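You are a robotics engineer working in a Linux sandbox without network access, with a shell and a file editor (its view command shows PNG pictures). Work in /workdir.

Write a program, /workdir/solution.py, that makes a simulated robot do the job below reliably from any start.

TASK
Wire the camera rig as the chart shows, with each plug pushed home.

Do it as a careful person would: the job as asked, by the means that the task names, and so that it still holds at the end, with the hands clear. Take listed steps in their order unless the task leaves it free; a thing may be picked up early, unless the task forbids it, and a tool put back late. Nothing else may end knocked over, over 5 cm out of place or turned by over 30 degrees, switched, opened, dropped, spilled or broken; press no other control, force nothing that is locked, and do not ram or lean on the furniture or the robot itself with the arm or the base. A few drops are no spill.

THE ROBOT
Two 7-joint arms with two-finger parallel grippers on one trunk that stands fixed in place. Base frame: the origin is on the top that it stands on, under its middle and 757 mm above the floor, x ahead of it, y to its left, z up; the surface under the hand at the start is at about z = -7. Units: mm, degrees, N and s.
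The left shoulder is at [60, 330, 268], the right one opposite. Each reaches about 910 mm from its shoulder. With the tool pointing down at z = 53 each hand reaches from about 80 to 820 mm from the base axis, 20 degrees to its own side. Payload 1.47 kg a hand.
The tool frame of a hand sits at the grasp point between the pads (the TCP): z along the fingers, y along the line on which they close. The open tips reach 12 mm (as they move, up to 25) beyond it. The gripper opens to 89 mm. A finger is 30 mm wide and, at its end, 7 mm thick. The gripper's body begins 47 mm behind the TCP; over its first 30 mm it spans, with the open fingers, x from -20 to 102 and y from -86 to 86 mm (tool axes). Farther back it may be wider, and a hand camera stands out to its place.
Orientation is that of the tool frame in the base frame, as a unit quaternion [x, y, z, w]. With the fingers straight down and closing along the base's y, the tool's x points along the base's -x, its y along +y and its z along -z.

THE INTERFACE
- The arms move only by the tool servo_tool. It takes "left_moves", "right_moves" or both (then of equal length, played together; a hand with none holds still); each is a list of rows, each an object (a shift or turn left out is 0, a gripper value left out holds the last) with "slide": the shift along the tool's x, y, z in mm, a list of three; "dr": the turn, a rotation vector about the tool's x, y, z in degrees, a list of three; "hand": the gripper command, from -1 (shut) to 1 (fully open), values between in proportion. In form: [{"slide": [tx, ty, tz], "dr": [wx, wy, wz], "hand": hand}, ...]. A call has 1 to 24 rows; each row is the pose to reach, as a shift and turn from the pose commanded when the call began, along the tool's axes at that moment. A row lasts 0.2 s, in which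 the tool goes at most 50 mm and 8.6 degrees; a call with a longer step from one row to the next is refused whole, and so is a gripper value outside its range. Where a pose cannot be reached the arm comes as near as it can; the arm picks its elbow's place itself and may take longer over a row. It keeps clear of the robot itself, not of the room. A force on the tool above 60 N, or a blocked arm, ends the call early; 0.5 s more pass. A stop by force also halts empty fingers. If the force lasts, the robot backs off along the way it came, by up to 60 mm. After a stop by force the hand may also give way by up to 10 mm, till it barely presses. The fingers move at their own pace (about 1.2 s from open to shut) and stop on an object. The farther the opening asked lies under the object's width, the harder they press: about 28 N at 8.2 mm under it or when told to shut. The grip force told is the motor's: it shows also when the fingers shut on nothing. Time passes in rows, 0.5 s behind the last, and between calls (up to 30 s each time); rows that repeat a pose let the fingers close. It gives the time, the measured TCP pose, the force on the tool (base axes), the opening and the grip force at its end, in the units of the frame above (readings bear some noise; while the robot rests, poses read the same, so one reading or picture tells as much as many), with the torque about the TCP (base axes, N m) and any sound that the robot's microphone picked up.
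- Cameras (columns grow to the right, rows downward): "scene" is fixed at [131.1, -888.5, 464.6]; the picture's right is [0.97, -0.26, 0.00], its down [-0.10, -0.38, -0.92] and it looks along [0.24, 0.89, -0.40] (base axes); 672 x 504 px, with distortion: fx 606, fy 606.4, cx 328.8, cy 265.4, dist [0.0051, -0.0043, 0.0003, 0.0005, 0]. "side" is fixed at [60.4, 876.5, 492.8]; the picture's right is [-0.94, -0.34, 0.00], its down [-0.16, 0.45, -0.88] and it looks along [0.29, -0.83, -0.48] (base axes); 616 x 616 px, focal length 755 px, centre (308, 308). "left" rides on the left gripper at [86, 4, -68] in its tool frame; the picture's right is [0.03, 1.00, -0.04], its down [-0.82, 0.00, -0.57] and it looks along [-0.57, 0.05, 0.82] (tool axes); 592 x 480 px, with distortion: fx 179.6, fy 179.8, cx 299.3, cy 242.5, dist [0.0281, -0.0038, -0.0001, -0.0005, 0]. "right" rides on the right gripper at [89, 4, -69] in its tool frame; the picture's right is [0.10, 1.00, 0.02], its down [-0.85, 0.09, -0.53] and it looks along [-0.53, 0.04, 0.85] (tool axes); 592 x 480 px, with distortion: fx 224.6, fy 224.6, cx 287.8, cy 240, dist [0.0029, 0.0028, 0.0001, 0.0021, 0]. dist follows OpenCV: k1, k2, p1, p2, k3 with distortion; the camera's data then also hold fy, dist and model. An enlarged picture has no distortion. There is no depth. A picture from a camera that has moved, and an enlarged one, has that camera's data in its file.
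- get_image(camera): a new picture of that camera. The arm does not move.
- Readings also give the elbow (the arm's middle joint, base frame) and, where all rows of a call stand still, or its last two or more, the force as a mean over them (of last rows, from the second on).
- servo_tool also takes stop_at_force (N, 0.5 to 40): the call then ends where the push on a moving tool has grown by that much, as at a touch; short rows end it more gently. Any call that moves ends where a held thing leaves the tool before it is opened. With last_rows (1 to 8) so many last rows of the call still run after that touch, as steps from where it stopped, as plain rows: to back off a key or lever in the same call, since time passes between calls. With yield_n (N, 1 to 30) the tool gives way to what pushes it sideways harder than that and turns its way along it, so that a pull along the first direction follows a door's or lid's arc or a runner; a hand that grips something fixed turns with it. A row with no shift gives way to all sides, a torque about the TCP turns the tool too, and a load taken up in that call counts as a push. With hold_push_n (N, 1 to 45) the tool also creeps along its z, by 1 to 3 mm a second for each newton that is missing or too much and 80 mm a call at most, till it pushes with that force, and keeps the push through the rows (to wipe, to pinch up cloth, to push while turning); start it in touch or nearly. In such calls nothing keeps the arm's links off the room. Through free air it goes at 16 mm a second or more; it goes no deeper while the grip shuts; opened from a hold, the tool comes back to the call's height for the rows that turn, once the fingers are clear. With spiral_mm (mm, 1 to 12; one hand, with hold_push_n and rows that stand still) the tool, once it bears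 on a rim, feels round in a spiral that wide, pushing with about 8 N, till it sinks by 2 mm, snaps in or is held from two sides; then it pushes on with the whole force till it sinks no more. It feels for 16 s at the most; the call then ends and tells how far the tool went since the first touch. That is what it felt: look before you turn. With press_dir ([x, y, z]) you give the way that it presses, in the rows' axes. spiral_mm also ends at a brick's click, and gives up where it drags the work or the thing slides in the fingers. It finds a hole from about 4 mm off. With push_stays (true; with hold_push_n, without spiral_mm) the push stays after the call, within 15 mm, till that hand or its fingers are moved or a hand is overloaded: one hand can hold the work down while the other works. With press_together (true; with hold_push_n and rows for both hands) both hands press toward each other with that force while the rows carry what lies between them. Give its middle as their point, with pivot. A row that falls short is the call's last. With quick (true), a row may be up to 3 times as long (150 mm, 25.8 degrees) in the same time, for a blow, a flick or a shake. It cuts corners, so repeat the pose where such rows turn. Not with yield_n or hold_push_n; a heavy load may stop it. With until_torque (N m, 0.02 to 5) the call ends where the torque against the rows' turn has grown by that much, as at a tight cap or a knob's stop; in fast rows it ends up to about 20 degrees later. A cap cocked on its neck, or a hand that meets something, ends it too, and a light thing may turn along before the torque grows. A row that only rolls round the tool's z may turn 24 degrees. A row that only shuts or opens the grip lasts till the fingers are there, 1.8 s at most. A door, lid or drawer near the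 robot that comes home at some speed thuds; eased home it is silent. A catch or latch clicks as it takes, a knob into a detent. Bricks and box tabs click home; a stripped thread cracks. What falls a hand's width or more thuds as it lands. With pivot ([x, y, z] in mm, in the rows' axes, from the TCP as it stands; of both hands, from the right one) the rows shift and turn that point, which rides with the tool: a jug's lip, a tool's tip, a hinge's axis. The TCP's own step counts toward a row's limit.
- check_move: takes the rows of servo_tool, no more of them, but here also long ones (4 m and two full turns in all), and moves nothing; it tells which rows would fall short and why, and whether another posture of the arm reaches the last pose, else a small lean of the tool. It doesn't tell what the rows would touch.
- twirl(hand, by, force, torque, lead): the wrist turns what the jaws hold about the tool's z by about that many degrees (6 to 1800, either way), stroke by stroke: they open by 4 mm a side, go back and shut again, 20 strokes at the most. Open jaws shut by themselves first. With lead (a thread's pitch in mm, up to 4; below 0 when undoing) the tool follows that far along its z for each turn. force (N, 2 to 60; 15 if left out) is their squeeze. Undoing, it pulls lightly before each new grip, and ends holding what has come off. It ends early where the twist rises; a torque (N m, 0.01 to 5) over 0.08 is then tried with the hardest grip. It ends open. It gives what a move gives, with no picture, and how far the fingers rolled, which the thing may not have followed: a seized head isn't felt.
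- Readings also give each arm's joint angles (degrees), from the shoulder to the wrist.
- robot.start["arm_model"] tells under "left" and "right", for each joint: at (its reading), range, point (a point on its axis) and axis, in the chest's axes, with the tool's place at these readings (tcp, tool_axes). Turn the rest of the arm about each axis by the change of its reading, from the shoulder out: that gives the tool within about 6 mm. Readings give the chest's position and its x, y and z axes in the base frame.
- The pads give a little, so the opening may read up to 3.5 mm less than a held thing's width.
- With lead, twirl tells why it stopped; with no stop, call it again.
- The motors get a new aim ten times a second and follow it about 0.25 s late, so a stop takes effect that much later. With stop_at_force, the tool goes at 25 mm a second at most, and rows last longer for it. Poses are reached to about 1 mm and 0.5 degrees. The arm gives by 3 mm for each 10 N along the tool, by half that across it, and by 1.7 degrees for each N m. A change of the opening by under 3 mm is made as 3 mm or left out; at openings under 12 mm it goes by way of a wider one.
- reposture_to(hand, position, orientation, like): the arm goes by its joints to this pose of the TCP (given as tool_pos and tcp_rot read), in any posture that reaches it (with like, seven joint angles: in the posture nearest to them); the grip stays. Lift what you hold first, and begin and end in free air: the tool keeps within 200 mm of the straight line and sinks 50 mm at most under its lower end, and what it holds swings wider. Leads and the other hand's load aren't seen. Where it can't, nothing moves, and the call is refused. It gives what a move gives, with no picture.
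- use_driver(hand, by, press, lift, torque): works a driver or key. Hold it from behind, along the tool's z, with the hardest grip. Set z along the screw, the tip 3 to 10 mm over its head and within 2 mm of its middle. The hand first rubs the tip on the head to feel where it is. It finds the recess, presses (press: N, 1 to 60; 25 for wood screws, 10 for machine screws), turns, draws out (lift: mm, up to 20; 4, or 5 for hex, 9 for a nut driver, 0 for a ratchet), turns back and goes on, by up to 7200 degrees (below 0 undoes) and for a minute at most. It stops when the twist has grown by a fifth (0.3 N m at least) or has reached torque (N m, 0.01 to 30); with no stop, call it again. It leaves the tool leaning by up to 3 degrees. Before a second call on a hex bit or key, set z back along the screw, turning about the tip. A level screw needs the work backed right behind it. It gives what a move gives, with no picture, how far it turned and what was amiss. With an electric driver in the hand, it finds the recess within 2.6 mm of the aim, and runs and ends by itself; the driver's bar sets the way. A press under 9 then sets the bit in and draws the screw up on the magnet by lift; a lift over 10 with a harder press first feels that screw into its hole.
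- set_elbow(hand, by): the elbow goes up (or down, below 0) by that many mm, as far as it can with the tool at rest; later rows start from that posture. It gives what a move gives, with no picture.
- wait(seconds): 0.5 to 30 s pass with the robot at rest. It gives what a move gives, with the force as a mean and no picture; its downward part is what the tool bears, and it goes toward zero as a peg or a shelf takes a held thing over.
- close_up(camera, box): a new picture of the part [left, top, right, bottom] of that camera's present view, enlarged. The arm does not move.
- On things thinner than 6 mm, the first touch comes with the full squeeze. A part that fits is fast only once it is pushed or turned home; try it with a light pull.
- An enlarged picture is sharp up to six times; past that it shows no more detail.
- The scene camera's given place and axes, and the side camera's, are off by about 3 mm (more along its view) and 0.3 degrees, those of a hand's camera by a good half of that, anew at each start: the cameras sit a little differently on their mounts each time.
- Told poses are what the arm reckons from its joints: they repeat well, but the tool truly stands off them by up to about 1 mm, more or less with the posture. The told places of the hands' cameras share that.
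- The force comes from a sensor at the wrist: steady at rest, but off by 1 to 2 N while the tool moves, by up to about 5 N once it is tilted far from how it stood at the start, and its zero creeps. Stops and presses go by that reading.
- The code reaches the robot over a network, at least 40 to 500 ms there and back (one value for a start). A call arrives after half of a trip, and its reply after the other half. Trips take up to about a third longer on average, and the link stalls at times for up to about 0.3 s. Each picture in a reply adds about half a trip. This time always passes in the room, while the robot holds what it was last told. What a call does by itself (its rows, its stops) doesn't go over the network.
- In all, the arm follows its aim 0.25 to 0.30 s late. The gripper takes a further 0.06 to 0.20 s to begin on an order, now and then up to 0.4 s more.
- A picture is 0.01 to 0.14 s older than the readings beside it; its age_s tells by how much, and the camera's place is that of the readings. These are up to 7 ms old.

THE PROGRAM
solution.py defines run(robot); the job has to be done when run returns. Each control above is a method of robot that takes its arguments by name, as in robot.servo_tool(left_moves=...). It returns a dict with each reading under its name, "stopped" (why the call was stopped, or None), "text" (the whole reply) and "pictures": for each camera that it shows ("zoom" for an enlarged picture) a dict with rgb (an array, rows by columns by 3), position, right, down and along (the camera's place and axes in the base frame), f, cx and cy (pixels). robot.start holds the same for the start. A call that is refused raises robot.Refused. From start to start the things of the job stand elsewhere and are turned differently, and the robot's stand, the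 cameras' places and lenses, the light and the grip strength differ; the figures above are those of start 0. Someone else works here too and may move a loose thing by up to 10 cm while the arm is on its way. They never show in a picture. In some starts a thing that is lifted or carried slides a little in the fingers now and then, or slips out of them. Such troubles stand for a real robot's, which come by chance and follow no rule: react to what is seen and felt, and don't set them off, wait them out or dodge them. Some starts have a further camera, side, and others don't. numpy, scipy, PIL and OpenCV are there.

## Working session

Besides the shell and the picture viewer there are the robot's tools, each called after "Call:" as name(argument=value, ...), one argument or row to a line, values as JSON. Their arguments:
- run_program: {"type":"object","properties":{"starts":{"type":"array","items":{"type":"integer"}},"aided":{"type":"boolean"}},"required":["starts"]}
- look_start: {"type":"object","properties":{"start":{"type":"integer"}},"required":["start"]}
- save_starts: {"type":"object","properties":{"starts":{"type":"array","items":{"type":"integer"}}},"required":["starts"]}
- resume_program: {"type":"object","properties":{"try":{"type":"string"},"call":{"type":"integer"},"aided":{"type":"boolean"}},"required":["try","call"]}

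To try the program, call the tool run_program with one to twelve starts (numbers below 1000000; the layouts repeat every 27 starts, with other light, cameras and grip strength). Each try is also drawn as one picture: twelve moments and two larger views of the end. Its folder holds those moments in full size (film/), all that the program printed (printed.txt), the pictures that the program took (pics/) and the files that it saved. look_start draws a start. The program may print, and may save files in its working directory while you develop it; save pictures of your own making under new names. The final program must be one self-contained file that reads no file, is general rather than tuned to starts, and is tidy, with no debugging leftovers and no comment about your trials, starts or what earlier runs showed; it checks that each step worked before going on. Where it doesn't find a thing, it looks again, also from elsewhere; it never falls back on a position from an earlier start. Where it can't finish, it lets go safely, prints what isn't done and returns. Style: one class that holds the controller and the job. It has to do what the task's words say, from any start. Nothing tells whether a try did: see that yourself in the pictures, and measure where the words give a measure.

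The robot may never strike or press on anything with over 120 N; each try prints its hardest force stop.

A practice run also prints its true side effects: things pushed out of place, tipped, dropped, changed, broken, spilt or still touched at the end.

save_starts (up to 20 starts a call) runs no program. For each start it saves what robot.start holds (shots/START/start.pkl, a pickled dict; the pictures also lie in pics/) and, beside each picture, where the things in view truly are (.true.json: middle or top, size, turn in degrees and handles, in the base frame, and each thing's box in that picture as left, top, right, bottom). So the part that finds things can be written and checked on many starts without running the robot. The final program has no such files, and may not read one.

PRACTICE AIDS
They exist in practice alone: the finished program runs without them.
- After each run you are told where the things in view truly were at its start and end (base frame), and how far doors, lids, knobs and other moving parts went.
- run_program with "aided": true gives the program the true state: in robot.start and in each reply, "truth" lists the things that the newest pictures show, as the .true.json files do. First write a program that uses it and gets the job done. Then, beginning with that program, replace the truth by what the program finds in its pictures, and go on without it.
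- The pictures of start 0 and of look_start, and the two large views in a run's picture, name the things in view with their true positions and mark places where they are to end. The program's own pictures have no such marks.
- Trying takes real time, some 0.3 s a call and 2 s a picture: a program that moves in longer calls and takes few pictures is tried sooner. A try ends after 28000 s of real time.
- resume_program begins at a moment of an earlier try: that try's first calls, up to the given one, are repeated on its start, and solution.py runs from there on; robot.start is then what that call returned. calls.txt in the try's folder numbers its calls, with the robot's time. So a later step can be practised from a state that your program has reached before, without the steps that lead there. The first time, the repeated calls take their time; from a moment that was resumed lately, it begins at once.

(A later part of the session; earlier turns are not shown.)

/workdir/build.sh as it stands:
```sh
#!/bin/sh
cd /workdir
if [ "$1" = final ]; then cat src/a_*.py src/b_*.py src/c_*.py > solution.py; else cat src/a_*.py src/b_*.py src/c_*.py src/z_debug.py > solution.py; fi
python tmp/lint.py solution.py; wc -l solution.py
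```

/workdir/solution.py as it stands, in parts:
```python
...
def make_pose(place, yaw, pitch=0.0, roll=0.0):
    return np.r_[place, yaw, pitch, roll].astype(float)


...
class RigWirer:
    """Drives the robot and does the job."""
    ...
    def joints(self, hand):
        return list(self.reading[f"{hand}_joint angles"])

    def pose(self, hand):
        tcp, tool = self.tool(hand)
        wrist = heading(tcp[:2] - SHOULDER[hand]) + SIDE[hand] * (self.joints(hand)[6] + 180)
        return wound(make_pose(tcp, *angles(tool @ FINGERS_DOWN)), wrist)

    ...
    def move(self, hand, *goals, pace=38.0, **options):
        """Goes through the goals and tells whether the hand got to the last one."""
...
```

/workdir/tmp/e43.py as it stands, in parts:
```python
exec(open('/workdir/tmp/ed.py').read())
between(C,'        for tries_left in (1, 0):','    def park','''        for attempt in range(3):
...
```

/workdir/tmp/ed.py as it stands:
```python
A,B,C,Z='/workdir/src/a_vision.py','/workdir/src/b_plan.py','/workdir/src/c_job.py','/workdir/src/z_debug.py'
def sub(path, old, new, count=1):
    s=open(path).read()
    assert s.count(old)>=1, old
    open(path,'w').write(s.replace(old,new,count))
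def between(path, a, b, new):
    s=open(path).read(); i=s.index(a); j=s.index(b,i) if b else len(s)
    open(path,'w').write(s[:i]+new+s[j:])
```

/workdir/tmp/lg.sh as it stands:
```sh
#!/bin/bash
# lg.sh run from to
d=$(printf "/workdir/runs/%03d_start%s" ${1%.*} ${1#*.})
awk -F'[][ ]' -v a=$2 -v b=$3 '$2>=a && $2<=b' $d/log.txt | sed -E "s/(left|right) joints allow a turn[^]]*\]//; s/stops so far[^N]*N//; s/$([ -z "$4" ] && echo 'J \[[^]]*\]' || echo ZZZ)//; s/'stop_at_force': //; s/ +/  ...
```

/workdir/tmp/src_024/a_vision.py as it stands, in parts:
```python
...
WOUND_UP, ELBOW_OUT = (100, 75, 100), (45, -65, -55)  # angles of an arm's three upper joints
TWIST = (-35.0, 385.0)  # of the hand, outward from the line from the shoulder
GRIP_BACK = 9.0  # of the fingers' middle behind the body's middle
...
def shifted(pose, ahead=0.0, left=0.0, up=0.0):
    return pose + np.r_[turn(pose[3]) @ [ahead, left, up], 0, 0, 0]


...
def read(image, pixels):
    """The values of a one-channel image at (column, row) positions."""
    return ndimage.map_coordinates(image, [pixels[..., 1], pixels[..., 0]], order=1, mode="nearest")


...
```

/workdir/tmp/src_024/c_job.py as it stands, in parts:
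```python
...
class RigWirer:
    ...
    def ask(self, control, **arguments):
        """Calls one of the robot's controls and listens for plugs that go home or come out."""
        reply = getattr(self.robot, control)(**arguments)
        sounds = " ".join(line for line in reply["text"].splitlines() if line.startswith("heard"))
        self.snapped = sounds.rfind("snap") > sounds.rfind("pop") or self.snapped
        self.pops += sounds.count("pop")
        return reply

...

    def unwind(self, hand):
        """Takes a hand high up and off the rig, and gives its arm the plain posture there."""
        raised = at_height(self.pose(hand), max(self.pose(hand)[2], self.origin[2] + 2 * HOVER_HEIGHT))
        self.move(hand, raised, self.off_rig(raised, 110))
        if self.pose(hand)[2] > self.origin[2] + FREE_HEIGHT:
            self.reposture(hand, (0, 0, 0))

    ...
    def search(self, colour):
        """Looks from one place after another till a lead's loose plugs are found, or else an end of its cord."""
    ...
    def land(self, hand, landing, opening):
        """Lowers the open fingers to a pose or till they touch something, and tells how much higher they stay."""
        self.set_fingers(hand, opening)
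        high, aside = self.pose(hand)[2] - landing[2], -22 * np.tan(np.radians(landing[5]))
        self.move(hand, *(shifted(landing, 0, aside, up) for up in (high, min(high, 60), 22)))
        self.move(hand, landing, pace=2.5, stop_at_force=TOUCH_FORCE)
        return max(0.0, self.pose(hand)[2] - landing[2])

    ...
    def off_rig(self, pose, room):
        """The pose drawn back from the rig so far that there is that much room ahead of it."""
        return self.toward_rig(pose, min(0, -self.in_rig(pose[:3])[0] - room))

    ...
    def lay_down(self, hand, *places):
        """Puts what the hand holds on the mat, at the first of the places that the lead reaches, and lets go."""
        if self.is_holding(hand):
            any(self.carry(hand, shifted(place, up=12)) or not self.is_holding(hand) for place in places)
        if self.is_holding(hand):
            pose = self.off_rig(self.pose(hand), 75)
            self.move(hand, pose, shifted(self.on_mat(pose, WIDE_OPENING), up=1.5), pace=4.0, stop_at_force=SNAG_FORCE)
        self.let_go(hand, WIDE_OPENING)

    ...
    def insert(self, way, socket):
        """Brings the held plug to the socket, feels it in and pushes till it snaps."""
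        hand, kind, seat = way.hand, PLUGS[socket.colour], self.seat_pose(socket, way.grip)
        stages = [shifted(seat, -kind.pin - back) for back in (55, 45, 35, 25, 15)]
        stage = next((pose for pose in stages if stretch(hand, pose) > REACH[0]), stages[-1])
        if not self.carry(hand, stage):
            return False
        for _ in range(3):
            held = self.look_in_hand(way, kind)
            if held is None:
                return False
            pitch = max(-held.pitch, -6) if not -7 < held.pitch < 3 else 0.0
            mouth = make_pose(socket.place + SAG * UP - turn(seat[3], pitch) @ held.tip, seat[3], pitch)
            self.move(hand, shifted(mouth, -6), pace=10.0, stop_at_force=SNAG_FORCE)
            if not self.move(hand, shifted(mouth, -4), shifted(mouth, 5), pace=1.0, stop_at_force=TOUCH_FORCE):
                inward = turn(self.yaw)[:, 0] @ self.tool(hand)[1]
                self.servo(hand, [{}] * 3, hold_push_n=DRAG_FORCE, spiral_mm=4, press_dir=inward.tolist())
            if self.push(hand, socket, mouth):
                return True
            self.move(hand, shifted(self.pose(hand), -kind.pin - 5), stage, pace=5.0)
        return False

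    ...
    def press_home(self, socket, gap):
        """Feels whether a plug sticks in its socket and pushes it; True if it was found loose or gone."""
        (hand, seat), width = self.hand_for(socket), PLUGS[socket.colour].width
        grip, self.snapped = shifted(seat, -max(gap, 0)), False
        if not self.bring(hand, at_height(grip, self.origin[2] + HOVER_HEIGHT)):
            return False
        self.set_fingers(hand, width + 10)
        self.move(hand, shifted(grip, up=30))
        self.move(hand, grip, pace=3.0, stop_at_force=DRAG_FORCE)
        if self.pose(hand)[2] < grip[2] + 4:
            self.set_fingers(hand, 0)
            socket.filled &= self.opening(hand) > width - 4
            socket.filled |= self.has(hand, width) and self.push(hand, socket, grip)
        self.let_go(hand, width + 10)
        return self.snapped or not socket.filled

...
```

```bash
cd /workdir && tmp/lg.sh 25.81 0 560 j | grep -E 'stopped' | grep -v -E 'FORCE|sank' | cut -c1-260;  tmp/lg.sh 25.81 375 475 j | grep -v -E 'free_place|landing' | cut -c1-175 | awk 'NR<=100' | grep -v -E '^\[[0-9]+ [0-9]+\] \. [lr] 1 \[' 
```

```text
[376 764] . l 15 [264.7 213.6 143.6] F [0.4 0.6 0.6] w 22.1 0.1 J [83 -68 -51 164 -48 78 -150]
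[378 766] . l 3 [212.9 152.3 143.6] F [0.1 0.4 0.6] w 22.1 0.0 J [95 -61 -46 165 -42 72 -136]
[379 766] fit close_look [-2.4 -0.1 -0.1 0. -0.3 -2.7] 0.62 true None
[379 766] < close_look {colour=red pose=[270.2 208.4 -0.2 -39.9 0. 0. ]}
[379 766] < fetch None
[380 769] . l 7 [304.3 150.9 372.7] F [0.5 0.1 0.6] w 22.1 0.0 J [94 -41 -40 117 -17 100 -116]
[382 769] < search [{colour=red pose=[270.8 208.6 -0.2 -39.8 0. 0. ] score=1.25}]
[382 769] > plug_in [{colour=red pose=[270.8 208.6 -0.2 -39.8 0. 0. ] score=1.25} {name=STOP colour=red place=[423.7 145.3 26.5] filled=False}]
[383 773] . l 12 [279.1 588.8 281.4] F [0.6 0.0 0.6] w 22.1 0.1 J [48 -80 -50 127 -56 114 -113]
[384 775] . l 2 [278.4 590.2 293.6] F [-0.1 0.3 0.3] w 22.1 0.0 J [49 -79 -49 125 -55 115 -114]
[385 777] . l 0 [278.3 590.6 293.4] F [0.7 -0.2 0.5] w 22.1 0.1 J [-6 -34 -34 131 -19 79 -152]
[387 779] . l 0 [280.4 590.7 280.6] F [0.4 0.3 0.2] w 22.1 0.2 J [24 -54 -51 131 -39 90 -132]
[388 784] . r 22 [213.7 231.3 146.9] F [-0.3 0.1 0.2] w 20.0 0.0 J [33 38 54 94 -33 65 -32]
[391 785] check right hand would fall short: row 2 3 (row 2: the arm would meet the robot's body; short by 7.0 mm and 0.0 degrees; no clear posture reaches the last pose from 
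[392 787] . l 0 [280.5 590.9 280.5] F [-0.3 0.6 0.3] w 22.1 0.1 J [38 -69 -53 129 -49 102 -121]
[395 788] check right hand would fall short: row 2 3 (row 2: the arm would meet the robot's body; short by 9.0 mm and 0.0 degrees; no clear posture reaches the last pose from 
[398 789] check right hand would fall short: row 2 3 (row 2: the arm would meet the robot's body; short by 6.0 mm and 0.0 degrees; no clear posture reaches the last pose from 
[403 794] . r 5 [237.1 239.0 40.6] F [0.3 0.2 0.5] w 12.0 0.0 J [35 50 48 94 -43 56 -39]
[404 797] . r 9 {4.0} [235.3 239.2 24.1] F [0.4 -0.6 2.5] w 12.0 0.1 J [36 51 46 94 -44 55 -39] stopped in row 9 FORCE
[405 798] . r 2 [236.1 238.3 63.7] F [0.0 0.1 0.4] w 12.0 0.0 J [34 47 49 94 -40 58 -40]
[407 806] . r 14 {np.float64(6.0)} [235.4 237.9 223.3] F [0.1 0.4 0.3] w 17.9 0.3 J [33 36 56 84 -30 76 -46]
[407 806] < grip False
[407 806] < fetch None
[408 811] . r 22 [281.2 -590.7 276.8] F [0.3 0.1 -0.1] w 17.9 0.1 J [-16 -30 -28 134 -13 74 -157]
[409 814] . l 12 [305.0 149.3 373.9] F [0.6 0.1 0.7] w 22.1 0.1 J [79 -34 -32 117 -10 98 -125]
[411 814] < search [{colour=red pose=[271.5 208.4 -0.2 -43.7 0. 0. ] score=1.26}]
[411 814] > plug_in [{colour=red pose=[271.5 208.4 -0.2 -43.7 0. 0. ] score=1.26} {name=STOP colour=red place=[423.7 145.3 26.5] filled=False}]
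[412 818] . l 12 [278.7 589.1 278.7] F [0.3 -0.1 0.6] w 22.1 0.0 J [38 -69 -52 129 -49 102 -121]
[413 824] . r 22 [216.8 199.2 155.5] F [0.3 0.1 0.8] w 17.9 0.1 J [-58 -32 122 102 30 63 -73]
[414 825] . r 2 [212.4 271.2 144.9] F [0.8 0.1 0.4] w 17.9 0.0 J [-69 -45 129 82 36 70 -71]
[415 826] . r 5 [212.3 269.4 293.8] F [0.3 0.2 0.3] w 17.9 0.0 J [-73 -41 125 63 32 90 -68]
[416 830] . r 0 [212.1 270.1 293.2] F [0.2 -0.1 -0.1] w 17.9 0.0 J [52 36 40 63 -22 88 -41]
[417 831] . r 4 [213.1 271.2 144.7] F [0.3 0.2 0.7] w 17.9 0.1 J [48 39 37 84 -25 65 -38]
[419 831] check right hand would fall short: row 2 (row 2: the arm would meet the robot's body; short by 4.0 mm and 0.0 degrees; no clear posture reaches the last pose from he
[424 835] . r 5 [206.5 279.1 41.0] F [0.3 0.3 0.8] w 17.9 0.1 J [52 48 32 85 -29 55 -31]
[425 837] . r 9 {4.0} [206.3 279.1 18.5] F [0.1 0.2 0.2] w 17.9 0.1 J [53 50 31 86 -30 52 -30]
[426 838] < grip True
[426 838] < fetch {hand=right grip=[206.3 279. 18.6 -55.7 0. 0. ] part=cord direct=False roll=0.00 back_out=112.50 behind=96.30 drag=True cost=13.34 slide=0.00}
[427 844] . r 13 {6.0} [227.4 404.6 32.9] F [-0.1 0.6 0.7] w 3.6 26.6 J [60 62 26 66 -25 38 -8]
[429 854] . r 17 {np.float64(6.0)} [228.2 397.2 222.8] F [0.3 0.2 0.2] w 20.3 0.0 J [59 48 31 59 -20 58 -10]
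[430 859] . r 22 [276.1 -409.0 269.0] F [0.4 0.6 0.4] w 20.3 0.1 J [5 -52 -20 148 -12 85 -121]
[431 861] . r 5 [281.0 -590.2 281.2] F [0.3 0.6 0.5] w 20.3 0.0 J [4 -39 -42 132 -25 79 -146]
[432 864] . l 12 [303.7 148.6 373.5] F [0.1 0.2 0.3] w 22.1 0.0 J [79 -34 -32 117 -10 98 -124]
[434 864] < search [{colour=red pose=[235.6 317.4 -0.2 -68. 0. 0. ] score=1.33}]
[434 864] > plug_in [{colour=red pose=[235.6 317.4 -0.2 -68. 0. 0. ] score=1.33} {name=STOP colour=red place=[423.7 145.3 26.5] filled=False}]
[435 867] . l 12 [279.6 591.3 278.7] F [-0.1 0.0 0.2] w 22.1 0.2 J [38 -69 -53 129 -49 102 -121]
[436 872] . r 22 [236.1 215.7 159.1] F [0.2 0.1 -0.2] w 20.3 0.1 J [39 29 40 97 -21 62 -28]
[437 874] . r 3 [233.1 325.2 144.9] F [0.3 0.2 -0.2] w 20.3 0.1 J [57 52 34 60 -27 74 -25]
[439 876] . r 3 [286.8 346.7 143.9] F [0.2 0.4 0.2] w 20.3 0.0 J [67 71 29 21 -28 90 -36] right hand out of reach approached as far as the arm can: row 3 (row 3: the arm is st
[440 876] fit close_look [-2.1 0.1 0.3 0. 2.6 -0.2] 0.61 true None
[440 876] < close_look {colour=red pose=[235.1 317.6 -0.2 -68.4 0. 0. ]}
[443 880] . r 6 [230.6 326.7 41.3] F [0.5 0.9 0.4] w 20.3 0.1 J [54 60 37 65 -36 65 -20]
[444 882] . r 9 {4.0} [232.1 325.5 19.5] F [0.2 0.4 0.1] w 20.3 0.0 J [54 63 36 65 -36 63 -20]
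[445 884] < grip True
[445 884] < fetch {hand=right grip=[231.8 326. 19.6 -68.4 0. 0. ] part=body direct=True roll=0.00 back_out=0 behind=0 drag=False cost=1.76 slide=0.00 middle=[ 8.5 0. -19.9]}
[446 896] . r 16 {10.0} [315.2 137.9 46.4] F [0.5 0.6 0.4] w 12.5 25.9 J [12 43 55 111 -46 52 -93]
[446 896] < carry True
[447 896] fit look_in_hand [-0.6 -0.4 1.2 -0.3 -2.2 0. ] 1.00 true None
[447 896] < look_in_hand {tip=[ 52.8 -0.6 -20.3] pitch=-2.16}
[448 899] . r 5 {10.0} [365.7 141.7 46.9] F [0.3 0.4 -0.1] w 12.5 25.7 J [12 47 54 103 -46 55 -98]
[449 902] . r 12 {4.0} [374.9 142.1 46.7] F [-0.8 0.6 -3.0] w 12.5 26.2 J [12 48 54 101 -46 56 -100]
[464 914] < push True
[464 914] < insert True
[466 923] . r 16 {np.float64(6.0)} [401.5 142.5 224.7] F [0.3 0.3 0.1] w 22.1 0.0 J [9 36 62 88 -33 76 -109]
[466 923] > wire [yellow]
[467 926] . r 9 [324.0 -148.5 374.6] F [0.6 0.1 0.2] w 22.1 0.1 J [-76 43 134 113 -22 103 -120]
[468 927] . r 2 [324.2 -148.4 374.6] F [0.9 0.4 0.1] w 22.1 0.1 J [-75 42 134 113 -22 103 -120]
[469 930] . r 0 [323.7 -148.8 374.6] F [0.9 0.3 0.0] w 22.1 0.2 J [27 -23 4 114 5 97 -154]
[472 931] < search [{colour=yellow pose=[ 375.5 -302.8 -0.2 -9.9 0. 0. ] score=1.32} {colour=yellow pose=[ 397.2 -413.4 -0.2 -19.4 0. 0. ] score=1.28}]
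```

```bash
cd /workdir && grep -n -i -o -E '.{60}(so far|hardest).{60}' runs/025_start81/log.txt | head -3; grep -n -i -E 'force stop|hardest|77' runs/025_start81/calls.txt | head; head -3 runs/025_start81/calls.txt; cat runs/025_start81/printed.txt | tail -3; sed -n 1,60p src/z_debug.py | grep -n -i -E 'text|stops' 
```

```text
77:77 143.2 s servo_tool
99:99 177.5 s servo_tool
177:177 349.7 s servo_tool
236:236 477.6 s servo_tool
277:277 553.0 s servo_tool
284:284 577.6 s servo_tool
377:377 764.5 s close_up
383:383 773.3 s servo_tool
384:384 775.1 s servo_tool
385:385 777.0 s reposture_to
1 1.4 s servo_tool
2 2.4 s servo_tool
3 2.5 s get_image
All twelve plugs are home.
30:            if name == 'check_move' and 'short' in r['text']: _log('   check', r['text'][:300].replace('\n', ' '))
33:                extra = [l[:110] for l in r['text'].split('\n') if not l.startswith(('left_', 'right_', 'chest', 'time', 'stops so far')) and 'joints allow' not in l]
```

```bash
cd /workdir && cat src/z_debug.py | sed -n 15,45p; python - <<'E'
import re,numpy as np
for l in open('runs/025_start81/log.txt'):
    m=re.search(r' F \[(.*?)\] w \S+ \S+ J \[.*?\](.*)',l)
    if m:
        F=np.array(eval(m.group(1))); t=m.group(2).strip()
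        if np.linalg.norm(F)>24 or (t and 'snap' not in t and 'sank' not in t and 'first touch' not in t and "4.0}" not in l): print(l[:330].rstrip())
E
```

```text
    if isinstance(x, (list, tuple)): return '[' + ', '.join(_fmt(v) for v in x) + ']'
    if isinstance(x, (float, np.floating)): return f'{x:.2f}'
    return ' '.join(str(x).split())

class _Spy:
    def __init__(s, robot): s._r = robot; s.start = robot.start; s.Refused = robot.Refused
    def __getattr__(s, name):
        def call(**kw):
            _D['call'] += 1
            try: r = getattr(s._r, name)(**kw)
            except Exception as e:
                _log('REFUSED', name, e); raise
            if r.get('time') is not None: _D['t'] = r['time']
            for p in r.get('pictures', {}).values(): p['call'] = _D['call']
            if r.get('pictures'): _D['truth'] = r.get('truth')
            if name == 'check_move' and 'short' in r['text']: _log('   check', r['text'][:300].replace('\n', ' '))
            if name in ('servo_tool', 'reposture_to', 'wait'):
                h = kw.get('hand') or ('left' if 'left_moves' in kw else 'right')
                extra = [l[:110] for l in r['text'].split('\n') if not l.startswith(('left_', 'right_', 'chest', 'time', 'stops so far')) and 'joints allow' not in l]
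                _log('   .', h[0], len(kw.get(h + '_moves', [])), {k: v for k, v in kw.items() if k in ('stop_at_force', 'hold_push_n', 'spiral_mm')} or '',
                     r[h + '_tool_pos'], 'F', r[h + '_ft_force'], 'w', r[h + '_gripper_width'], r[h + '_gripper_force'], 'J', [round(a) for a in r[h + '_joint angles']], *extra)
            return r
        return call

def _lite(v): return Record(**{k: x for k, x in vars(v).items() if k != 'rgb'})
_make_view, _make_plan, _fit_plug, _landings = make_view, make_plan, fit_plug, landings
def make_view(p, *a):
    v = _make_view(p, *a); v.call = p.get('call', 0); return v
def _rig():
    j = _D['job']; return Record(origin=j.origin, yaw=j.yaw, scale=j.scale, sockets=[Record(**vars(s)) for s in j.sockets])
def make_plan(views, *a):
[82 147]    . l 1  [405.9, 60.2, 43.6] F [-24.3, 0.0, 3.8] w 12.5 25.5 J [30, 13, 8, 135, -4, 32, -135] heard: snap
[136 262]    . r 1  [418.9, -159.6, 43.9] F [-23.1, -11.4, 13.2] w 18.5 25.7 J [30, 7, -4, 144, 1, 30, -160]
[137 263]    . r 1  [419.0, -159.7, 43.7] F [-26.0, -11.4, 12.5] w 18.5 26.0 J [30, 7, -4, 144, 2, 30, -160]
[138 264]    . r 1  [419.8, -159.9, 43.6] F [-28.4, -10.2, 9.6] w 18.5 25.2 J [30, 7, -4, 144, 2, 30, -160]
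[139 265]    . r 1  [425.8, -159.5, 43.0] F [-22.4, -10.6, 4.9] w 17.9 25.3 J [30, 8, -5, 143, 1, 29, -160] heard: snap
[208 421]    . l 16 {'stop_at_force': np.float64(6.0)} [393.2, 333.1, 56.2] F [-12.2, -1.3, 13.4] w 28.9 1.4 J [78, -9, -80, 150, -14, 40, -166] stopped in row 3 (left hand): the force on the tool changed by as much as was asked; the commanded pose now li
[210 423]    . l 15 {'stop_at_force': np.float64(6.0)} [393.3, 332.9, 59.0] F [-10.5, -0.7, 12.5] w 28.3 0.7 J [77, -10, -79, 150, -15, 40, -165] stopped in row 2 (left hand): the force on the tool changed by as much as was asked; the commanded pose now li
[212 425]    . l 15 {'stop_at_force': np.float64(6.0)} [393.9, 333.1, 61.8] F [-12.7, -1.2, 15.4] w 28.9 1.7 J [75, -11, -78, 150, -16, 41, -164] stopped in row 2 (left hand): the force on the tool changed by as much as was asked; the commanded pose now li
[439 876]    . r 3  [286.8, 346.7, 143.9] F [0.2, 0.4, 0.2] w 20.3 0.0 J [67, 71, 29, 21, -28, 90, -36] right hand out of reach, approached as far as the arm can: row 3 (row 3: the arm is stretched; short by 22.0 m
```

```bash
cd /workdir && tmp/lg.sh 25.81 192 222 j | grep -v -E 'free_place' | cut -c1-190; ls runs/025_start81/film
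```

```text
[192 380] < search [{colour=blue pose=[319. 333.2 -0.2 50.4 0. 0. ] score=1.30}]
[192 380] > plug_in [{colour=blue pose=[319. 333.2 -0.2 50.4 0. 0. ] score=1.30} {name=CAMERA A colour=blue place=[408.6 335.1 26.4] filled=False}]
[193 383] . l 8 [313.4 326.3 143.3] F [-0.1 -0.2 0.1] w 38.0 0.1 J [33 -46 -34 164 -27 60 -107]
[195 385] . l 3 [375.7 275.5 143.4] F [0.0 -0.1 -0.2] w 38.0 0.0 J [44 -27 -35 153 -20 51 -104]
[196 385] fit close_look [-1.4 0.3 -0.6 0.4 -1.3 0.5] 0.84 true None
[196 385] < close_look {colour=blue pose=[318.3 332.7 -0.2 50.7 0. 0. ]}
[196 385] landing 0 [0. 0. 0.] 9.0
[198 386] . l 1 [375.6 275.6 143.4] F [0.0 -0.2 -0.2] w 27.3 0.1 J [44 -27 -35 153 -20 51 -104]
[199 388] . l 7 [311.3 325.2 41.9] F [0.0 -0.4 0.2] w 27.3 0.0 J [36 -24 -45 171 -34 31 -106]
[200 391] . l 9 {4.0} [313.3 326.2 20.1] F [0.2 -0.1 0.1] w 27.3 0.0 J [40 -15 -48 171 -31 22 -108]
[201 392] . l 1 [313.3 326.2 20.2] F [0.3 -0.5 0.3] w 17.9 26.0 J [40 -15 -48 171 -31 22 -108]
[201 392] < grip True
[201 392] < fetch {hand=left grip=[312.6 325.7 19.6 50.7 0. 0. ] part=body direct=True roll=0.00 back_out=0 behind=0 drag=False cost=0.31 slide=0.00 middle=[ 8.2 0. -20.3]}
[202 397] . l 12 {10.0} [320.2 328.7 45.6] F [-0.1 0.0 0.2] w 17.9 25.8 J [46 -27 -57 168 -42 34 -147]
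[202 397] < carry True
[203 397] fit look_in_hand [-1.1 -0. 1.1 0.3 -3.1 0.2] 0.90 true None
[203 397] < look_in_hand {tip=[ 32. 0.2 -20.6] pitch=-3.07}
[204 400] . l 6 {10.0} [370.5 331.5 47.8] F [-0.2 0.1 0.0] w 17.9 25.9 J [59 -17 -66 160 -31 31 -154]
[205 403] . l 13 {4.0} [377.7 332.6 46.9] F [-1.4 -0.3 -0.3] w 17.9 25.6 J [63 -15 -68 159 -28 30 -156] stopped in row 12 FORCE
[206 417] . l 3 {'hold_push_n': 6.0 'spiral_mm': 4} [391.3 333.8 43.4] F [2.4 1.4 -5.4] w 17.9 25.8 J [94 -3 -95 151 -4 36 -173] left hand out of reach approached as far as the arm can: row 
[206 417] < push True
[206 417] < insert True
[207 419] . l 1 [391.1 332.6 42.6] F [-1.8 -1.6 0.3] w 27.6 0.1 J [94 -3 -96 151 -5 36 -173]
[208 421] . l 16 {np.float64(6.0)} [393.2 333.1 56.2] F [-12.2 -1.3 13.4] w 28.9 1.4 J [78 -9 -80 150 -14 40 -166] stopped in row 3 FORCE
[209 422] . l 1 {10.0} [393.3 333.1 56.0] F [-12.0 -0.9 13.5] w 28.9 1.3 J [78 -9 -80 150 -14 39 -166]
[210 423] . l 15 {np.float64(6.0)} [393.3 332.9 59.0] F [-10.5 -0.7 12.5] w 28.3 0.7 J [77 -10 -79 150 -15 40 -165] stopped in row 2 FORCE
[211 424] . l 1 {10.0} [393.3 333.0 58.1] F [-15.4 -0.7 15.7] w 28.9 2.0 J [77 -10 -80 150 -14 40 -165]
[212 425] . l 15 {np.float64(6.0)} [393.9 333.1 61.8] F [-12.7 -1.2 15.4] w 28.9 1.7 J [75 -11 -78 150 -16 41 -164] stopped in row 2 FORCE
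[213 426] . l 1 {10.0} [393.7 333.3 60.8] F [-14.6 -1.0 15.3] w 28.9 1.2 J [76 -10 -78 150 -15 41 -165]
[214 433] . l 14 {np.float64(12.0)} [396.6 334.9 221.3] F [-0.2 0.3 0.4] w 28.1 0.0 J [57 -32 -50 135 -23 75 -155]
[214 433] > wire [white]
[215 435] . l 8 [279.1 589.3 279.8] F [0.0 -0.5 0.1] w 28.1 0.1 J [20 -50 -50 131 -35 86 -135]
[216 439] . r 12 [325.3 -150.0 374.0] F [0.4 -0.1 -0.3] w 28.1 0.0 J [27 -23 3 114 5 97 -154]
[218 439] < search [{colour=white pose=[ 398. -111.6 -0.2 4.2 0. 0. ] score=1.33} {colour=white pose=[375.6 -23.2 -0.2 -1.6 0. 0. ] score=1.30}]
[218 439] > plug_in [{colour=white pose=[ 398. -111.6 -0.2 4.2 0. 0. ] score=1.33} {name=CAMERA B colour=white place=[ 456.7 -253.3 25.8] filled=False}]
[219 442] . r 7 [390.3 -111.3 143.8] F [0.2 0.4 0.0] w 28.1 0.0 J [28 -7 6 140 1 47 -152]
[221 444] . r 3 [383.9 -31.5 144.1] F [0.2 0.2 0.2] w 28.1 0.0 J [32 1 11 131 0 48 -141]
[222 444] fit close_look [-2. -0.3 -0.3 -1. -1.2 -0.5] 0.91 true None
[222 444] < close_look {colour=white pose=[ 396.7 -111.8 -0.2 3.9 0. 0. ]}
[222 444] landing 0 [0. 0. 0.] 9.0
00_0s.png
01_37s.png
02_62s.png
03_108s.png
04_173s.png
05_228s.png
06_331s.png
07_417s.png
08_589s.png
09_818s.png
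10_909s.png
11_1062s.png
```

```bash
cd /workdir && grep -E '^\[206 ' runs/025_start81/log.txt | head -1; cat > tmp/t41.py <<'E'
import re,glob,numpy as np,collections,sys
rows=[]
for d in sorted(sum((glob.glob(g) for g in sys.argv[1:]),[])):
    try: L=open(d+'/log.txt').read().splitlines()
    except: continue
    for l in L:
        m=re.match(r'\[(\d+) \d+\]\s+\. ([lr]) (\d+) (\{.*?\})? ?\[(.*?)\] F \[(.*?)\] w (\S+) (\S+) J \[(.*?)\](.*)',l)
        if not m: continue
        p=eval(m.group(5)); J=eval(m.group(9))
        s=np.degrees(np.hypot(np.sin(np.radians(J[1])),np.cos(np.radians(J[2]))))
        rows.append((s,d[5:],int(m.group(1)),m.group(2),p,J,m.group(10)[:60],float(m.group(8))))
low=[r for r in rows if r[4][2]<70]
print(len(low),np.percentile([r[0] for r in low],[0.1,1,5,25,50]))
seen=set()
for r in sorted(low)[:400]:
    k=(r[1],r[2]//25)
    if k in seen: continue
    seen.add(k)
    if len(seen)<16: print(round(r[0]),*r[1:])
E
python tmp/t41.py 'runs/019*' 'runs/024*' 'runs/025*'
```

```text
[206 417]    . l 3 {'hold_push_n': 6.0, 'spiral_mm': 4} [391.3, 333.8, 43.4] F [2.4, 1.4, -5.4] w 17.9 25.8 J [94, -3, -95, 151, -4, 36, -173] left hand out of reach, approached as far as the arm can: row 3 (row 3: joint 7 at its end (1 is at the should the left tool went since the first touch: [12.7, 0.9, -3.9] heard: snap stopped in row 3 (left hand): the force on the tool passed its limit at 77 N (the readings are from after the 
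7273 [ 6.31402987 13.49233631 24.44123891 40.05794344 52.39497579]
2 025_start81 187 l (314.3, 332.9, 25.3) (87, -2, -89, 155, -1, 45, -176)  25.7
2 025_start94 232 r (414.9, -274.3, 49.9) (98, -2, -89, 152, -4, 29, -174)  stopped in row 10 (right hand): the force on the tool chang 19.3
6 025_start81 206 l (391.3, 333.8, 43.4) (94, -3, -95, 151, -4, 36, -173)  left hand out of reach, approached as far as the arm can: r 25.8
6 019_start42 56 l (414.6, 388.4, 50.6) (79, -6, -90, 151, -12, 29, -176)  28.0
6 024_start68 674 r (337.2, -158.1, 24.7) (119, -6, -90, 158, -16, 22, -130)  stopped in row 4 (right hand): the force on the tool change 23.9
6 024_start68 675 r (337.5, -158.3, 24.8) (119, -6, -90, 158, -16, 22, -130)  0.1
6 024_start51 274 l (362.8, 425.1, 17.5) (78, -2, -96, 160, -6, 20, -154)  0.0
6 024_start51 275 l (362.9, 425.1, 17.6) (78, -2, -96, 160, -6, 20, -154)  27.0
6 024_start68 625 r (383.1, -201.1, 42.6) (106, -4, -85, 154, -10, 27, -142)  24.4
8 025_start88 342 r (378.9, -282.9, 21.9) (-81, -7, 93, 159, 20, 22, 101)  27.7
8 019_start42 264 r (407.8, -273.5, 46.3) (96, -8, -89, 152, -18, 29, -175)  0.0
8 025_start99 47 r (342.9, -177.5, 24.2) (112, -8, -88, 159, -22, 23, -176)  0.0
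9 019_start45 96 r (344.8, -178.2, 25.0) (111, -8, -87, 159, -20, 23, -176)  0.0
9 025_start100 345 l (275.5, 88.0, 20.2) (144, -4, -98, 159, -11, 21, -171)  stopped in row 9 (left hand): the force on the tool changed 0.2
9 024_start69 328 r (375.9, -205.4, 36.0) (108, -9, -90, 155, -21, 26, -138)  26.8
```

```bash
cd /workdir && cat > tmp/t42.py <<'E'
import re,glob,numpy as np,collections,sys
rows=[]
for d in sorted(sum((glob.glob(g) for g in sys.argv[1:]),[])):
    try: L=open(d+'/log.txt').read().splitlines()
    except: continue
    prev=None
    for l in L:
        m=re.match(r'\[(\d+) (\d+)\]\s+\. ([lr]) (\d+) (\{.*?\})? ?\[(.*?)\] F \[(.*?)\] w (\S+) (\S+) J \[(.*?)\](.*)',l)
        if not m: continue
        p=eval(m.group(6)); J=eval(m.group(10)); t=int(m.group(2))
        s=np.degrees(np.hypot(np.sin(np.radians(J[1])),np.cos(np.radians(J[2]))))
        if 'spiral' in l:
            w=re.search(r'touch: (\[.*?\])',l)
            rows.append((round(prev[0]),round(s),d[5:],int(m.group(1)),m.group(3),t-prev[2],prev[1][:3],prev[1][6],J[:3],J[6],w and w.group(1),'snap' in l,'reach' in l))
        prev=(s,J,t)
print(len(rows),sum(r[0]<35 for r in rows),sum(r[0]<45 for r in rows))
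for r in sorted(rows)[:26]: print(*r)
print()
for r in sorted(rows,key=lambda r:r[1])[:8]: print(*r)
print()
for r in rows:
    if r[-1]: print(*r)
E
python tmp/t42.py 'runs/01[5-9]*' 'runs/024*' 'runs/025*' | sed 's/, / /g'
```

```text
581 86 212
2 27 025_start94 233 r 7 (98 -2 -89) -174 (120 -16 -113) -162 [10.0 1.3 -2.4] True False
4 8 018_start40 434 r 9 (102 -2 -93) -174 (92 -5 -84) -169 [4.8 0.7 9.0] True True
12 26 025_start89 103 r 10 (62 -7 -80) -174 (96 -15 -112) -166 [10.9 -1.1 -3.7] False False
13 19 017_start54 380 l 7 (130 -7 -101) -135 (133 -11 -106) -134 [5.6 1.7 1.8] False False
13 27 017_start35 106 r 9 (61 -7 -79) -175 (96 -16 -112) -167 [11.5 -2.2 -4.5] False False
14 27 017_start43 326 l 11 (65 -7 -78) -175 (101 -17 -112) -167 [14.5 2.0 -6.6] True False
15 26 017_start40 245 r 11 (101 -14 -96) -157 (117 -18 -110) -159 [9.5 0.8 2.0] True False
18 19 017_start35 113 r 8 (74 -18 -94) -160 (78 -18 -97) -159 [2.7 -0.1 0.7] False False
19 22 016_start23 309 r 2 (90 -18 -98) -159 (94 -19 -101) -158 [7.1 0.3 0.9] False False
19 24 017_start54 342 l 5 (136 -8 -107) -132 (139 -12 -111) -130 [5.8 0.1 0.3] False False
20 21 019_start50 238 l 12 (96 -18 -100) -156 (98 -18 -101) -154 [0.8 0.3 -0.5] False False
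20 22 025_start81 512 r 5 (92 -18 -99) -163 (96 -19 -102) -163 [6.4 0.6 1.1] False False
20 23 019_start50 354 r 4 (89 -19 -98) -158 (93 -21 -101) -159 [5.2 -0.2 0.6] False False
20 23 024_start68 145 r 17 (120 -14 -104) -131 (123 -16 -107) -129 [2.5 -4.3 -2.0] False False
20 26 017_start34 115 l 12 (118 -13 -106) -138 (119 -20 -108) -140 [4.8 2.0 1.4] False False
20 27 017_start40 53 r 8 (126 -13 -106) -144 (131 -18 -111) -142 [7.7 1.4 0.9] False False
20 27 024_start68 103 r 12 (77 -18 -100) -164 (88 -22 -107) -163 [8.3 -1.3 0.7] True False
21 25 017_start43 251 l 6 (118 -17 -102) -132 (122 -20 -106) -132 [6.8 0.7 0.2] False False
21 25 025_start94 57 r 3 (127 -14 -106) -143 (130 -16 -110) -142 [5.4 0.8 -0.2] True False
22 26 024_start70 244 l 4 (118 -19 -102) -131 (122 -21 -106) -131 [6.5 1.1 0.3] False False
23 23 017_start41 103 r 9 (75 -22 -97) -161 (77 -22 -98) -160 [2.3 0.6 0.5] False False
23 24 017_start54 440 r 9 (92 -21 -100) -160 (97 -21 -103) -158 [5.6 0.0 0.3] False False
23 26 024_start69 52 l 12 (56 -7 -67) -176 (102 -15 -112) -167 [13.3 1.5 -2.8] False False
23 27 019_start32 288 l 5 (81 -22 -99) -161 (87 -24 -103) -160 [5.2 0.8 0.4] False False
24 25 016_start23 99 l 4 (76 -24 -96) -165 (81 -24 -99) -164 [10.0 0.1 1.7] False False
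24 25 025_start93 52 l 7 (107 -18 -106) -153 (108 -20 -106) -153 [2.6 -0.6 1.0] False False

26 6 025_start81 206 l 14 (63 -15 -68) -156 (94 -3 -95) -173 [12.7 0.9 -3.9] True True
4 8 018_start40 434 r 9 (102 -2 -93) -174 (92 -5 -84) -169 [4.8 0.7 9.0] True True
35 16 016_start25 154 r 4 (40 -8 -54) -176 (62 -7 -75) -176 [12.9 -1.3 0.5] True False
31 18 017_start52 179 r 13 (44 -8 -58) -176 (88 -13 -102) -175 [10.8 -2.4 -0.8] False False
18 19 017_start35 113 r 8 (74 -18 -94) -160 (78 -18 -97) -159 [2.7 -0.1 0.7] False False
13 19 017_start54 380 l 7 (130 -7 -101) -135 (133 -11 -106) -134 [5.6 1.7 1.8] False False
20 21 019_start50 238 l 12 (96 -18 -100) -156 (98 -18 -101) -154 [0.8 0.3 -0.5] False False
19 22 016_start23 309 r 2 (90 -18 -98) -159 (94 -19 -101) -158 [7.1 0.3 0.9] False False

4 8 018_start40 434 r 9 (102 -2 -93) -174 (92 -5 -84) -169 [4.8 0.7 9.0] True True
26 6 025_start81 206 l 14 (63 -15 -68) -156 (94 -3 -95) -173 [12.7 0.9 -3.9] True True
```

```bash
cd /workdir && cp -r src tmp/src_025 && ./build.sh && cat >> solution.py <<'E'


def run(robot):
    j = RigWirer(robot); j.origin = np.array([420., 0, -7]); h = "left"
    def show(tag):
        J = j.joints(h); s = np.degrees(np.hypot(np.sin(np.radians(J[1])), np.cos(np.radians(J[2]))))
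        print(tag, j.reading["time"], j.pose(h).round(1), [round(a) for a in J], j.reading[h + "_elbow"], round(s), j.reading["stopped"] or "")
    for yaw, x, by in ((5, 370, 0), (5, 370, -40), (-10, 360, -40), (-10, 345, -40), (20, 370, -40)):
        j.move(h, make_pose([280, 590, 280], 60))
        j.move(h, make_pose([304, 150, 373], 5, -9))
        j.move(h, make_pose([313, 326, 143], 50), make_pose([313, 326, 55], 50))
        j.move(h, make_pose([x - 50, 329, 55], yaw), pace=20)
        j.move(h, make_pose([x - 10, 331, 55], yaw), pace=10); show(f"near {yaw}")
        if by:
            j.reading = robot.set_elbow(hand=h, by=by); show("elbow")
            print([l[:150] for l in j.reading["text"].split("\n") if not l.startswith(("left_", "right_", "chest", "time"))])
        j.move(h, make_pose([x, 331, 55], yaw), pace=10); show("mouth")
        j.move(h, make_pose([x + 7, 331, 55], yaw), pace=1); show("in")
        j.move(h, make_pose([x + 12, 331, 55], yaw), pace=1); show("in")
        j.move(h, make_pose([x - 50, 331, 55], yaw), make_pose([x - 50, 331, 200], yaw))
E
```

```text
1614 solution.py
```

Call:
run_program(
  starts=[90],
  aided=true,
)

```text
start 90: the program ran to its end; ended at 137 s after 50 calls; force stops 0; side effects: none; picture: runs/026_start90/film.png
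truly, at the start (base frame, mm): red lead middle [305.0, 376.0, 3.0]; red plug middle [427.0, 344.0, 5.0], turned -124.0 degrees; red plug middle [413.0, 287.0, 5.0], turned -123.0 degrees; blue lead middle [270.0, 411.0, 1.0]; blue plug middle [348.0, 513.0, 4.0], turned -58.0 degrees; blue plug middle [395.0, 439.0, 4.0], turned -58.0 degrees; black lead middle [314.0, 154.0, 1.0]; black plug middle [432.0, 204.0, 5.0], turned -87.0 degrees; black plug middle [437.0, 116.0, 5.0], turned -87.0 degrees; green lead middle [213.0, -21.0, 1.0]; green plug middle [328.0, -30.0, 4.0], turned -84.0 degrees; green plug middle [340.0, 4.0, 4.0], turned -87.0 degrees; white lead middle [306.0, 143.0, 2.0]; white plug middle [392.0, 36.0, 4.0], turned -129.0 degrees; white plug middle [443.0, 174.0, 4.0], turned -99.0 degrees; yellow lead middle [256.0, -302.0, 1.0]
truly, at the end (base frame, mm): red lead middle [305.0, 376.0, 3.0]; red plug middle [427.0, 344.0, 5.0], turned -124.0 degrees; red plug middle [413.0, 287.0, 5.0], turned -123.0 degrees; blue lead middle [270.0, 411.0, 1.0]; blue plug middle [348.0, 513.0, 4.0], turned -58.0 degrees; blue plug middle [395.0, 439.0, 4.0], turned -58.0 degrees; black lead middle [314.0, 154.0, 1.0]; black plug middle [432.0, 204.0, 5.0], turned -87.0 degrees; black plug middle [437.0, 116.0, 5.0], turned -87.0 degrees; green lead middle [213.0, -21.0, 1.0]; green plug middle [328.0, -30.0, 4.0], turned -84.0 degrees; green plug middle [340.0, 4.0, 4.0], turned -87.0 degrees; white lead middle [306.0, 143.0, 2.0]; white plug middle [392.0, 36.0, 4.0], turned -129.0 degrees; white plug middle [443.0, 174.0, 4.0], turned -99.0 degrees; yellow lead middle [256.0, -302.0, 1.0]
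.5 [368.7 331.5  55.2   4.7   0.2   0.3] [48, -15, -53, 161, -25, 31, -158] [60.0, 391.9, 559.1] 38 
in 28.3 [377.5 330.5  54.6   5.3  -0.   -0.1] [50, -13, -54, 159, -21, 30, -160] [69.0, 386.0, 560.0] 36 
in 30.3 [381.7 331.1  55.1   4.8  -0.5   0. ] [52, -12, -55, 158, -19, 31, -162] [73.9, 382.1, 561.0] 35 
near 5 49.5 [358.6 331.3  55.    5.   -0.1  -0.1] [33, -14, -37, 163, -17, 30, -163] [50.9, 372.9, 562.0] 48 
elbow 51.5 [358.6 331.3  54.8   5.   -0.1  -0.1] [66, -32, -75, 160, -50, 42, -139] [47.1, 483.2, 522.8] 34 
[]
mouth 53.0 [370.2 330.9  55.4   5.   -0.1  -0.1] [69, -31, -77, 158, -49, 41, -140] [58.1, 478.1, 525.9] 32 
in 55.4 [376.9 330.9  55.    5.    0.5   0.3] [71, -29, -78, 157, -49, 40, -140] [63.9, 473.9, 529.0] 31 
in 57.6 [382.3 331.6  54.9   4.9  -0.1  -0.1] [73, -29, -80, 156, -47, 40, -141] [70.0, 474.0, 528.0] 30 
near -10 76.5 [348.2 330.5  55.1  -9.9  -0.1  -0.1] [48, -22, -55, 164, -33, 34, -167] [38.9, 418.1, 551.2] 39 
elbow 78.1 [348.2 330.5  55.   -9.9   0.   -0.1] [65, -37, -74, 161, -54, 45, -151] [35.0, 501.0, 509.9] 38 
[]
mouth 79.6 [360.2 331.7  54.8  -9.9  -0.1  -0.1] [68, -35, -77, 159, -53, 44, -152] [47.1, 497.1, 514.0] 36 
in 82.2 [367.5 330.4  55.4 -10.4  -0.2   0.4] [70, -34, -78, 158, -53, 44, -152] [55.9, 493.0, 516.9] 34 
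in 84.1 [371.4 331.1  54.2  -9.9  -0.1  -0.1] [72, -34, -80, 157, -53, 44, -152] [59.9, 496.8, 514.9] 34 
near -10 103.1 [334.8 331.6  54.8 -10.   -0.2  -0. ] [44, -24, -52, 166, -35, 35, -166] [24.3, 421.9, 548.9] 42 
elbow 104.7 [334.7 331.6  54.7 -10.   -0.1  -0. ] [60, -39, -71, 164, -55, 46, -151] [19.1, 503.0, 506.8] 40 
[]
mouth 106.1 [345.2 330.7  54.7 -10.   -0.2  -0. ] [63, -37, -73, 162, -54, 45, -152] [32.0, 499.0, 512.1] 38 
in 108.6 [351.8 331.1  55.7 -10.    0.4   0.2] [65, -36, -74, 161, -54, 44, -152] [36.0, 496.9, 513.1] 37 
in 110.8 [357.4 331.3  54.7 -10.   -0.2  -0. ] [67, -35, -76, 160, -53, 44, -152] [45.1, 495.0, 514.9] 36 
near 20 126.8 [360.3 331.7  55.1  20.2  -0.   -0.1] [42, -16, -47, 162, -23, 31, -144] [51.1, 388.9, 560.0] 42 
elbow 128.6 [360.  331.5  55.   20.2  -0.   -0.2] [67, -34, -76, 159, -52, 43, -123] [46.9, 489.0, 519.1] 35 
[]
mouth 130.0 [370.1 331.   54.5  19.8  -0.1  -0.1] [70, -32, -78, 158, -50, 42, -124] [58.2, 485.1, 522.0] 33 
in 132.5 [376.6 330.4  54.8  20.3   0.1   0.3] [72, -31, -79, 156, -50, 42, -124] [65.9, 480.0, 525.1] 31 
in 134.8 [382.2 331.3  55.5  19.8  -0.1  -0.1] [74, -31, -81, 155, -49, 42, -125] [68.8, 480.9, 524.0] 31
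```

```bash
cd /workdir && cat > tmp/e1.py <<'E'
exec(open('/workdir/tmp/ed.py').read())
sub(A,'''TWIST = (-35.0''','''ELBOW_HEIGHT = 520.0  # at which an upper arm leans well off the upright
TWIST = (-35.0''')
sub(C,'''    def unwind(self, hand):''','''    def ease_elbow(self, hand):
        """Swings an upper arm aside that stands upright and twisted, where the hand would move in jerks."""
        over = self.reading[f"{hand}_elbow"][2] - ELBOW_HEIGHT
        if over > 20 and abs(self.joints(hand)[2]) > 40:
            with suppress(self.robot.Refused):
                self.reading = self.ask("set_elbow", hand=hand, by=-over)

    def unwind(self, hand):''')
sub(C,'''        self.move(hand, landing, pace=2.5,''','''        self.ease_elbow(hand)
        self.move(hand, landing, pace=2.5,''')
sub(C,'''            pose = self.off_rig(self.pose(hand), 75)
''','''            pose = self.off_rig(self.pose(hand), 75)
            self.ease_elbow(hand)
''')
sub(C,'''            if not self.move(hand, shifted(mouth, -4)''','''            self.ease_elbow(hand)
            if not self.move(hand, shifted(mouth, -4)''')
sub(C,'''        self.move(hand, grip, pace=3.0,''','''        self.ease_elbow(hand)
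        self.move(hand, grip, pace=3.0,''')
sub(Z,"'reposture_to', 'wait'","'reposture_to', 'wait', 'set_elbow'")
sub(Z,"'hold_push_n', 'spiral_mm')","'hold_push_n', 'spiral_mm', 'by')")
E
python tmp/e1.py; ./build.sh; tmp/lg.sh 25.87 330 505 | grep -E 'fetch|6\.0\} ' | grep -v float64 | cut -c1-190; python tmp/show.py a 3 460 300 25.87:36p,334p,350p,419p,436p,503p
```

```text
1626 solution.py
[345 696] < fetch None
[412 861] < fetch {hand=left grip=[ 398. -158.6 19. 60.5 0. 0. ] part=cord direct=False roll=0.00 back_out=0 behind=86.30 drag=True cost=18.97 slide=0.00}
[413 862] . l 17 {6.0} [396.4 -161.2 18.8] F [2.7 3.0 2.4] w 2.7 28.1 stopped in row 2 FORCE
[428 900] < fetch {hand=right grip=[ 400.2 -152.8 19. -300. 0. 0. ] part=cord direct=False roll=0.00 back_out=0 behind=76.30 drag=True cost=16.60 slide=0.00}
[429 901] . r 12 {6.0} [397.8 -152.8 23.2] F [2.6 2.1 0.6] w 3.2 27.8 stopped in row 2 FORCE
[445 940] < fetch {hand=right grip=[ 398.8 -152.3 19. -300.8 0. 0. ] part=cord direct=False roll=0.00 back_out=0 behind=76.30 drag=True cost=17.62 slide=0.00}
[446 942] . r 12 {6.0} [396.7 -152.7 21.2] F [2.4 1.9 0.6] w 3.2 28.1 stopped in row 2 FORCE
[462 981] < fetch {hand=right grip=[ 396.5 -152.4 19. -300.9 0. 0. ] part=cord direct=False roll=0.00 back_out=0 behind=76.30 drag=True cost=18.52 slide=0.00}
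[463 982] . r 12 {6.0} [394.5 -153.1 21.9] F [3.2 2.2 0.6] w 3.2 28.3 stopped in row 2 FORCE
[481 1030] < fetch None
[494 1058] < fetch {hand=right grip=[ 342.5 -236. 19. -277.4 0. 0. ] part=cord direct=False roll=0.00 back_out=0 behind=176.30 drag=True cost=20.34 slide=0.00}
[495 1065] . r 18 {6.0} [365.8 -405.6 29.0] F [0.4 0.8 0.2] w 3.2 27.7 
```

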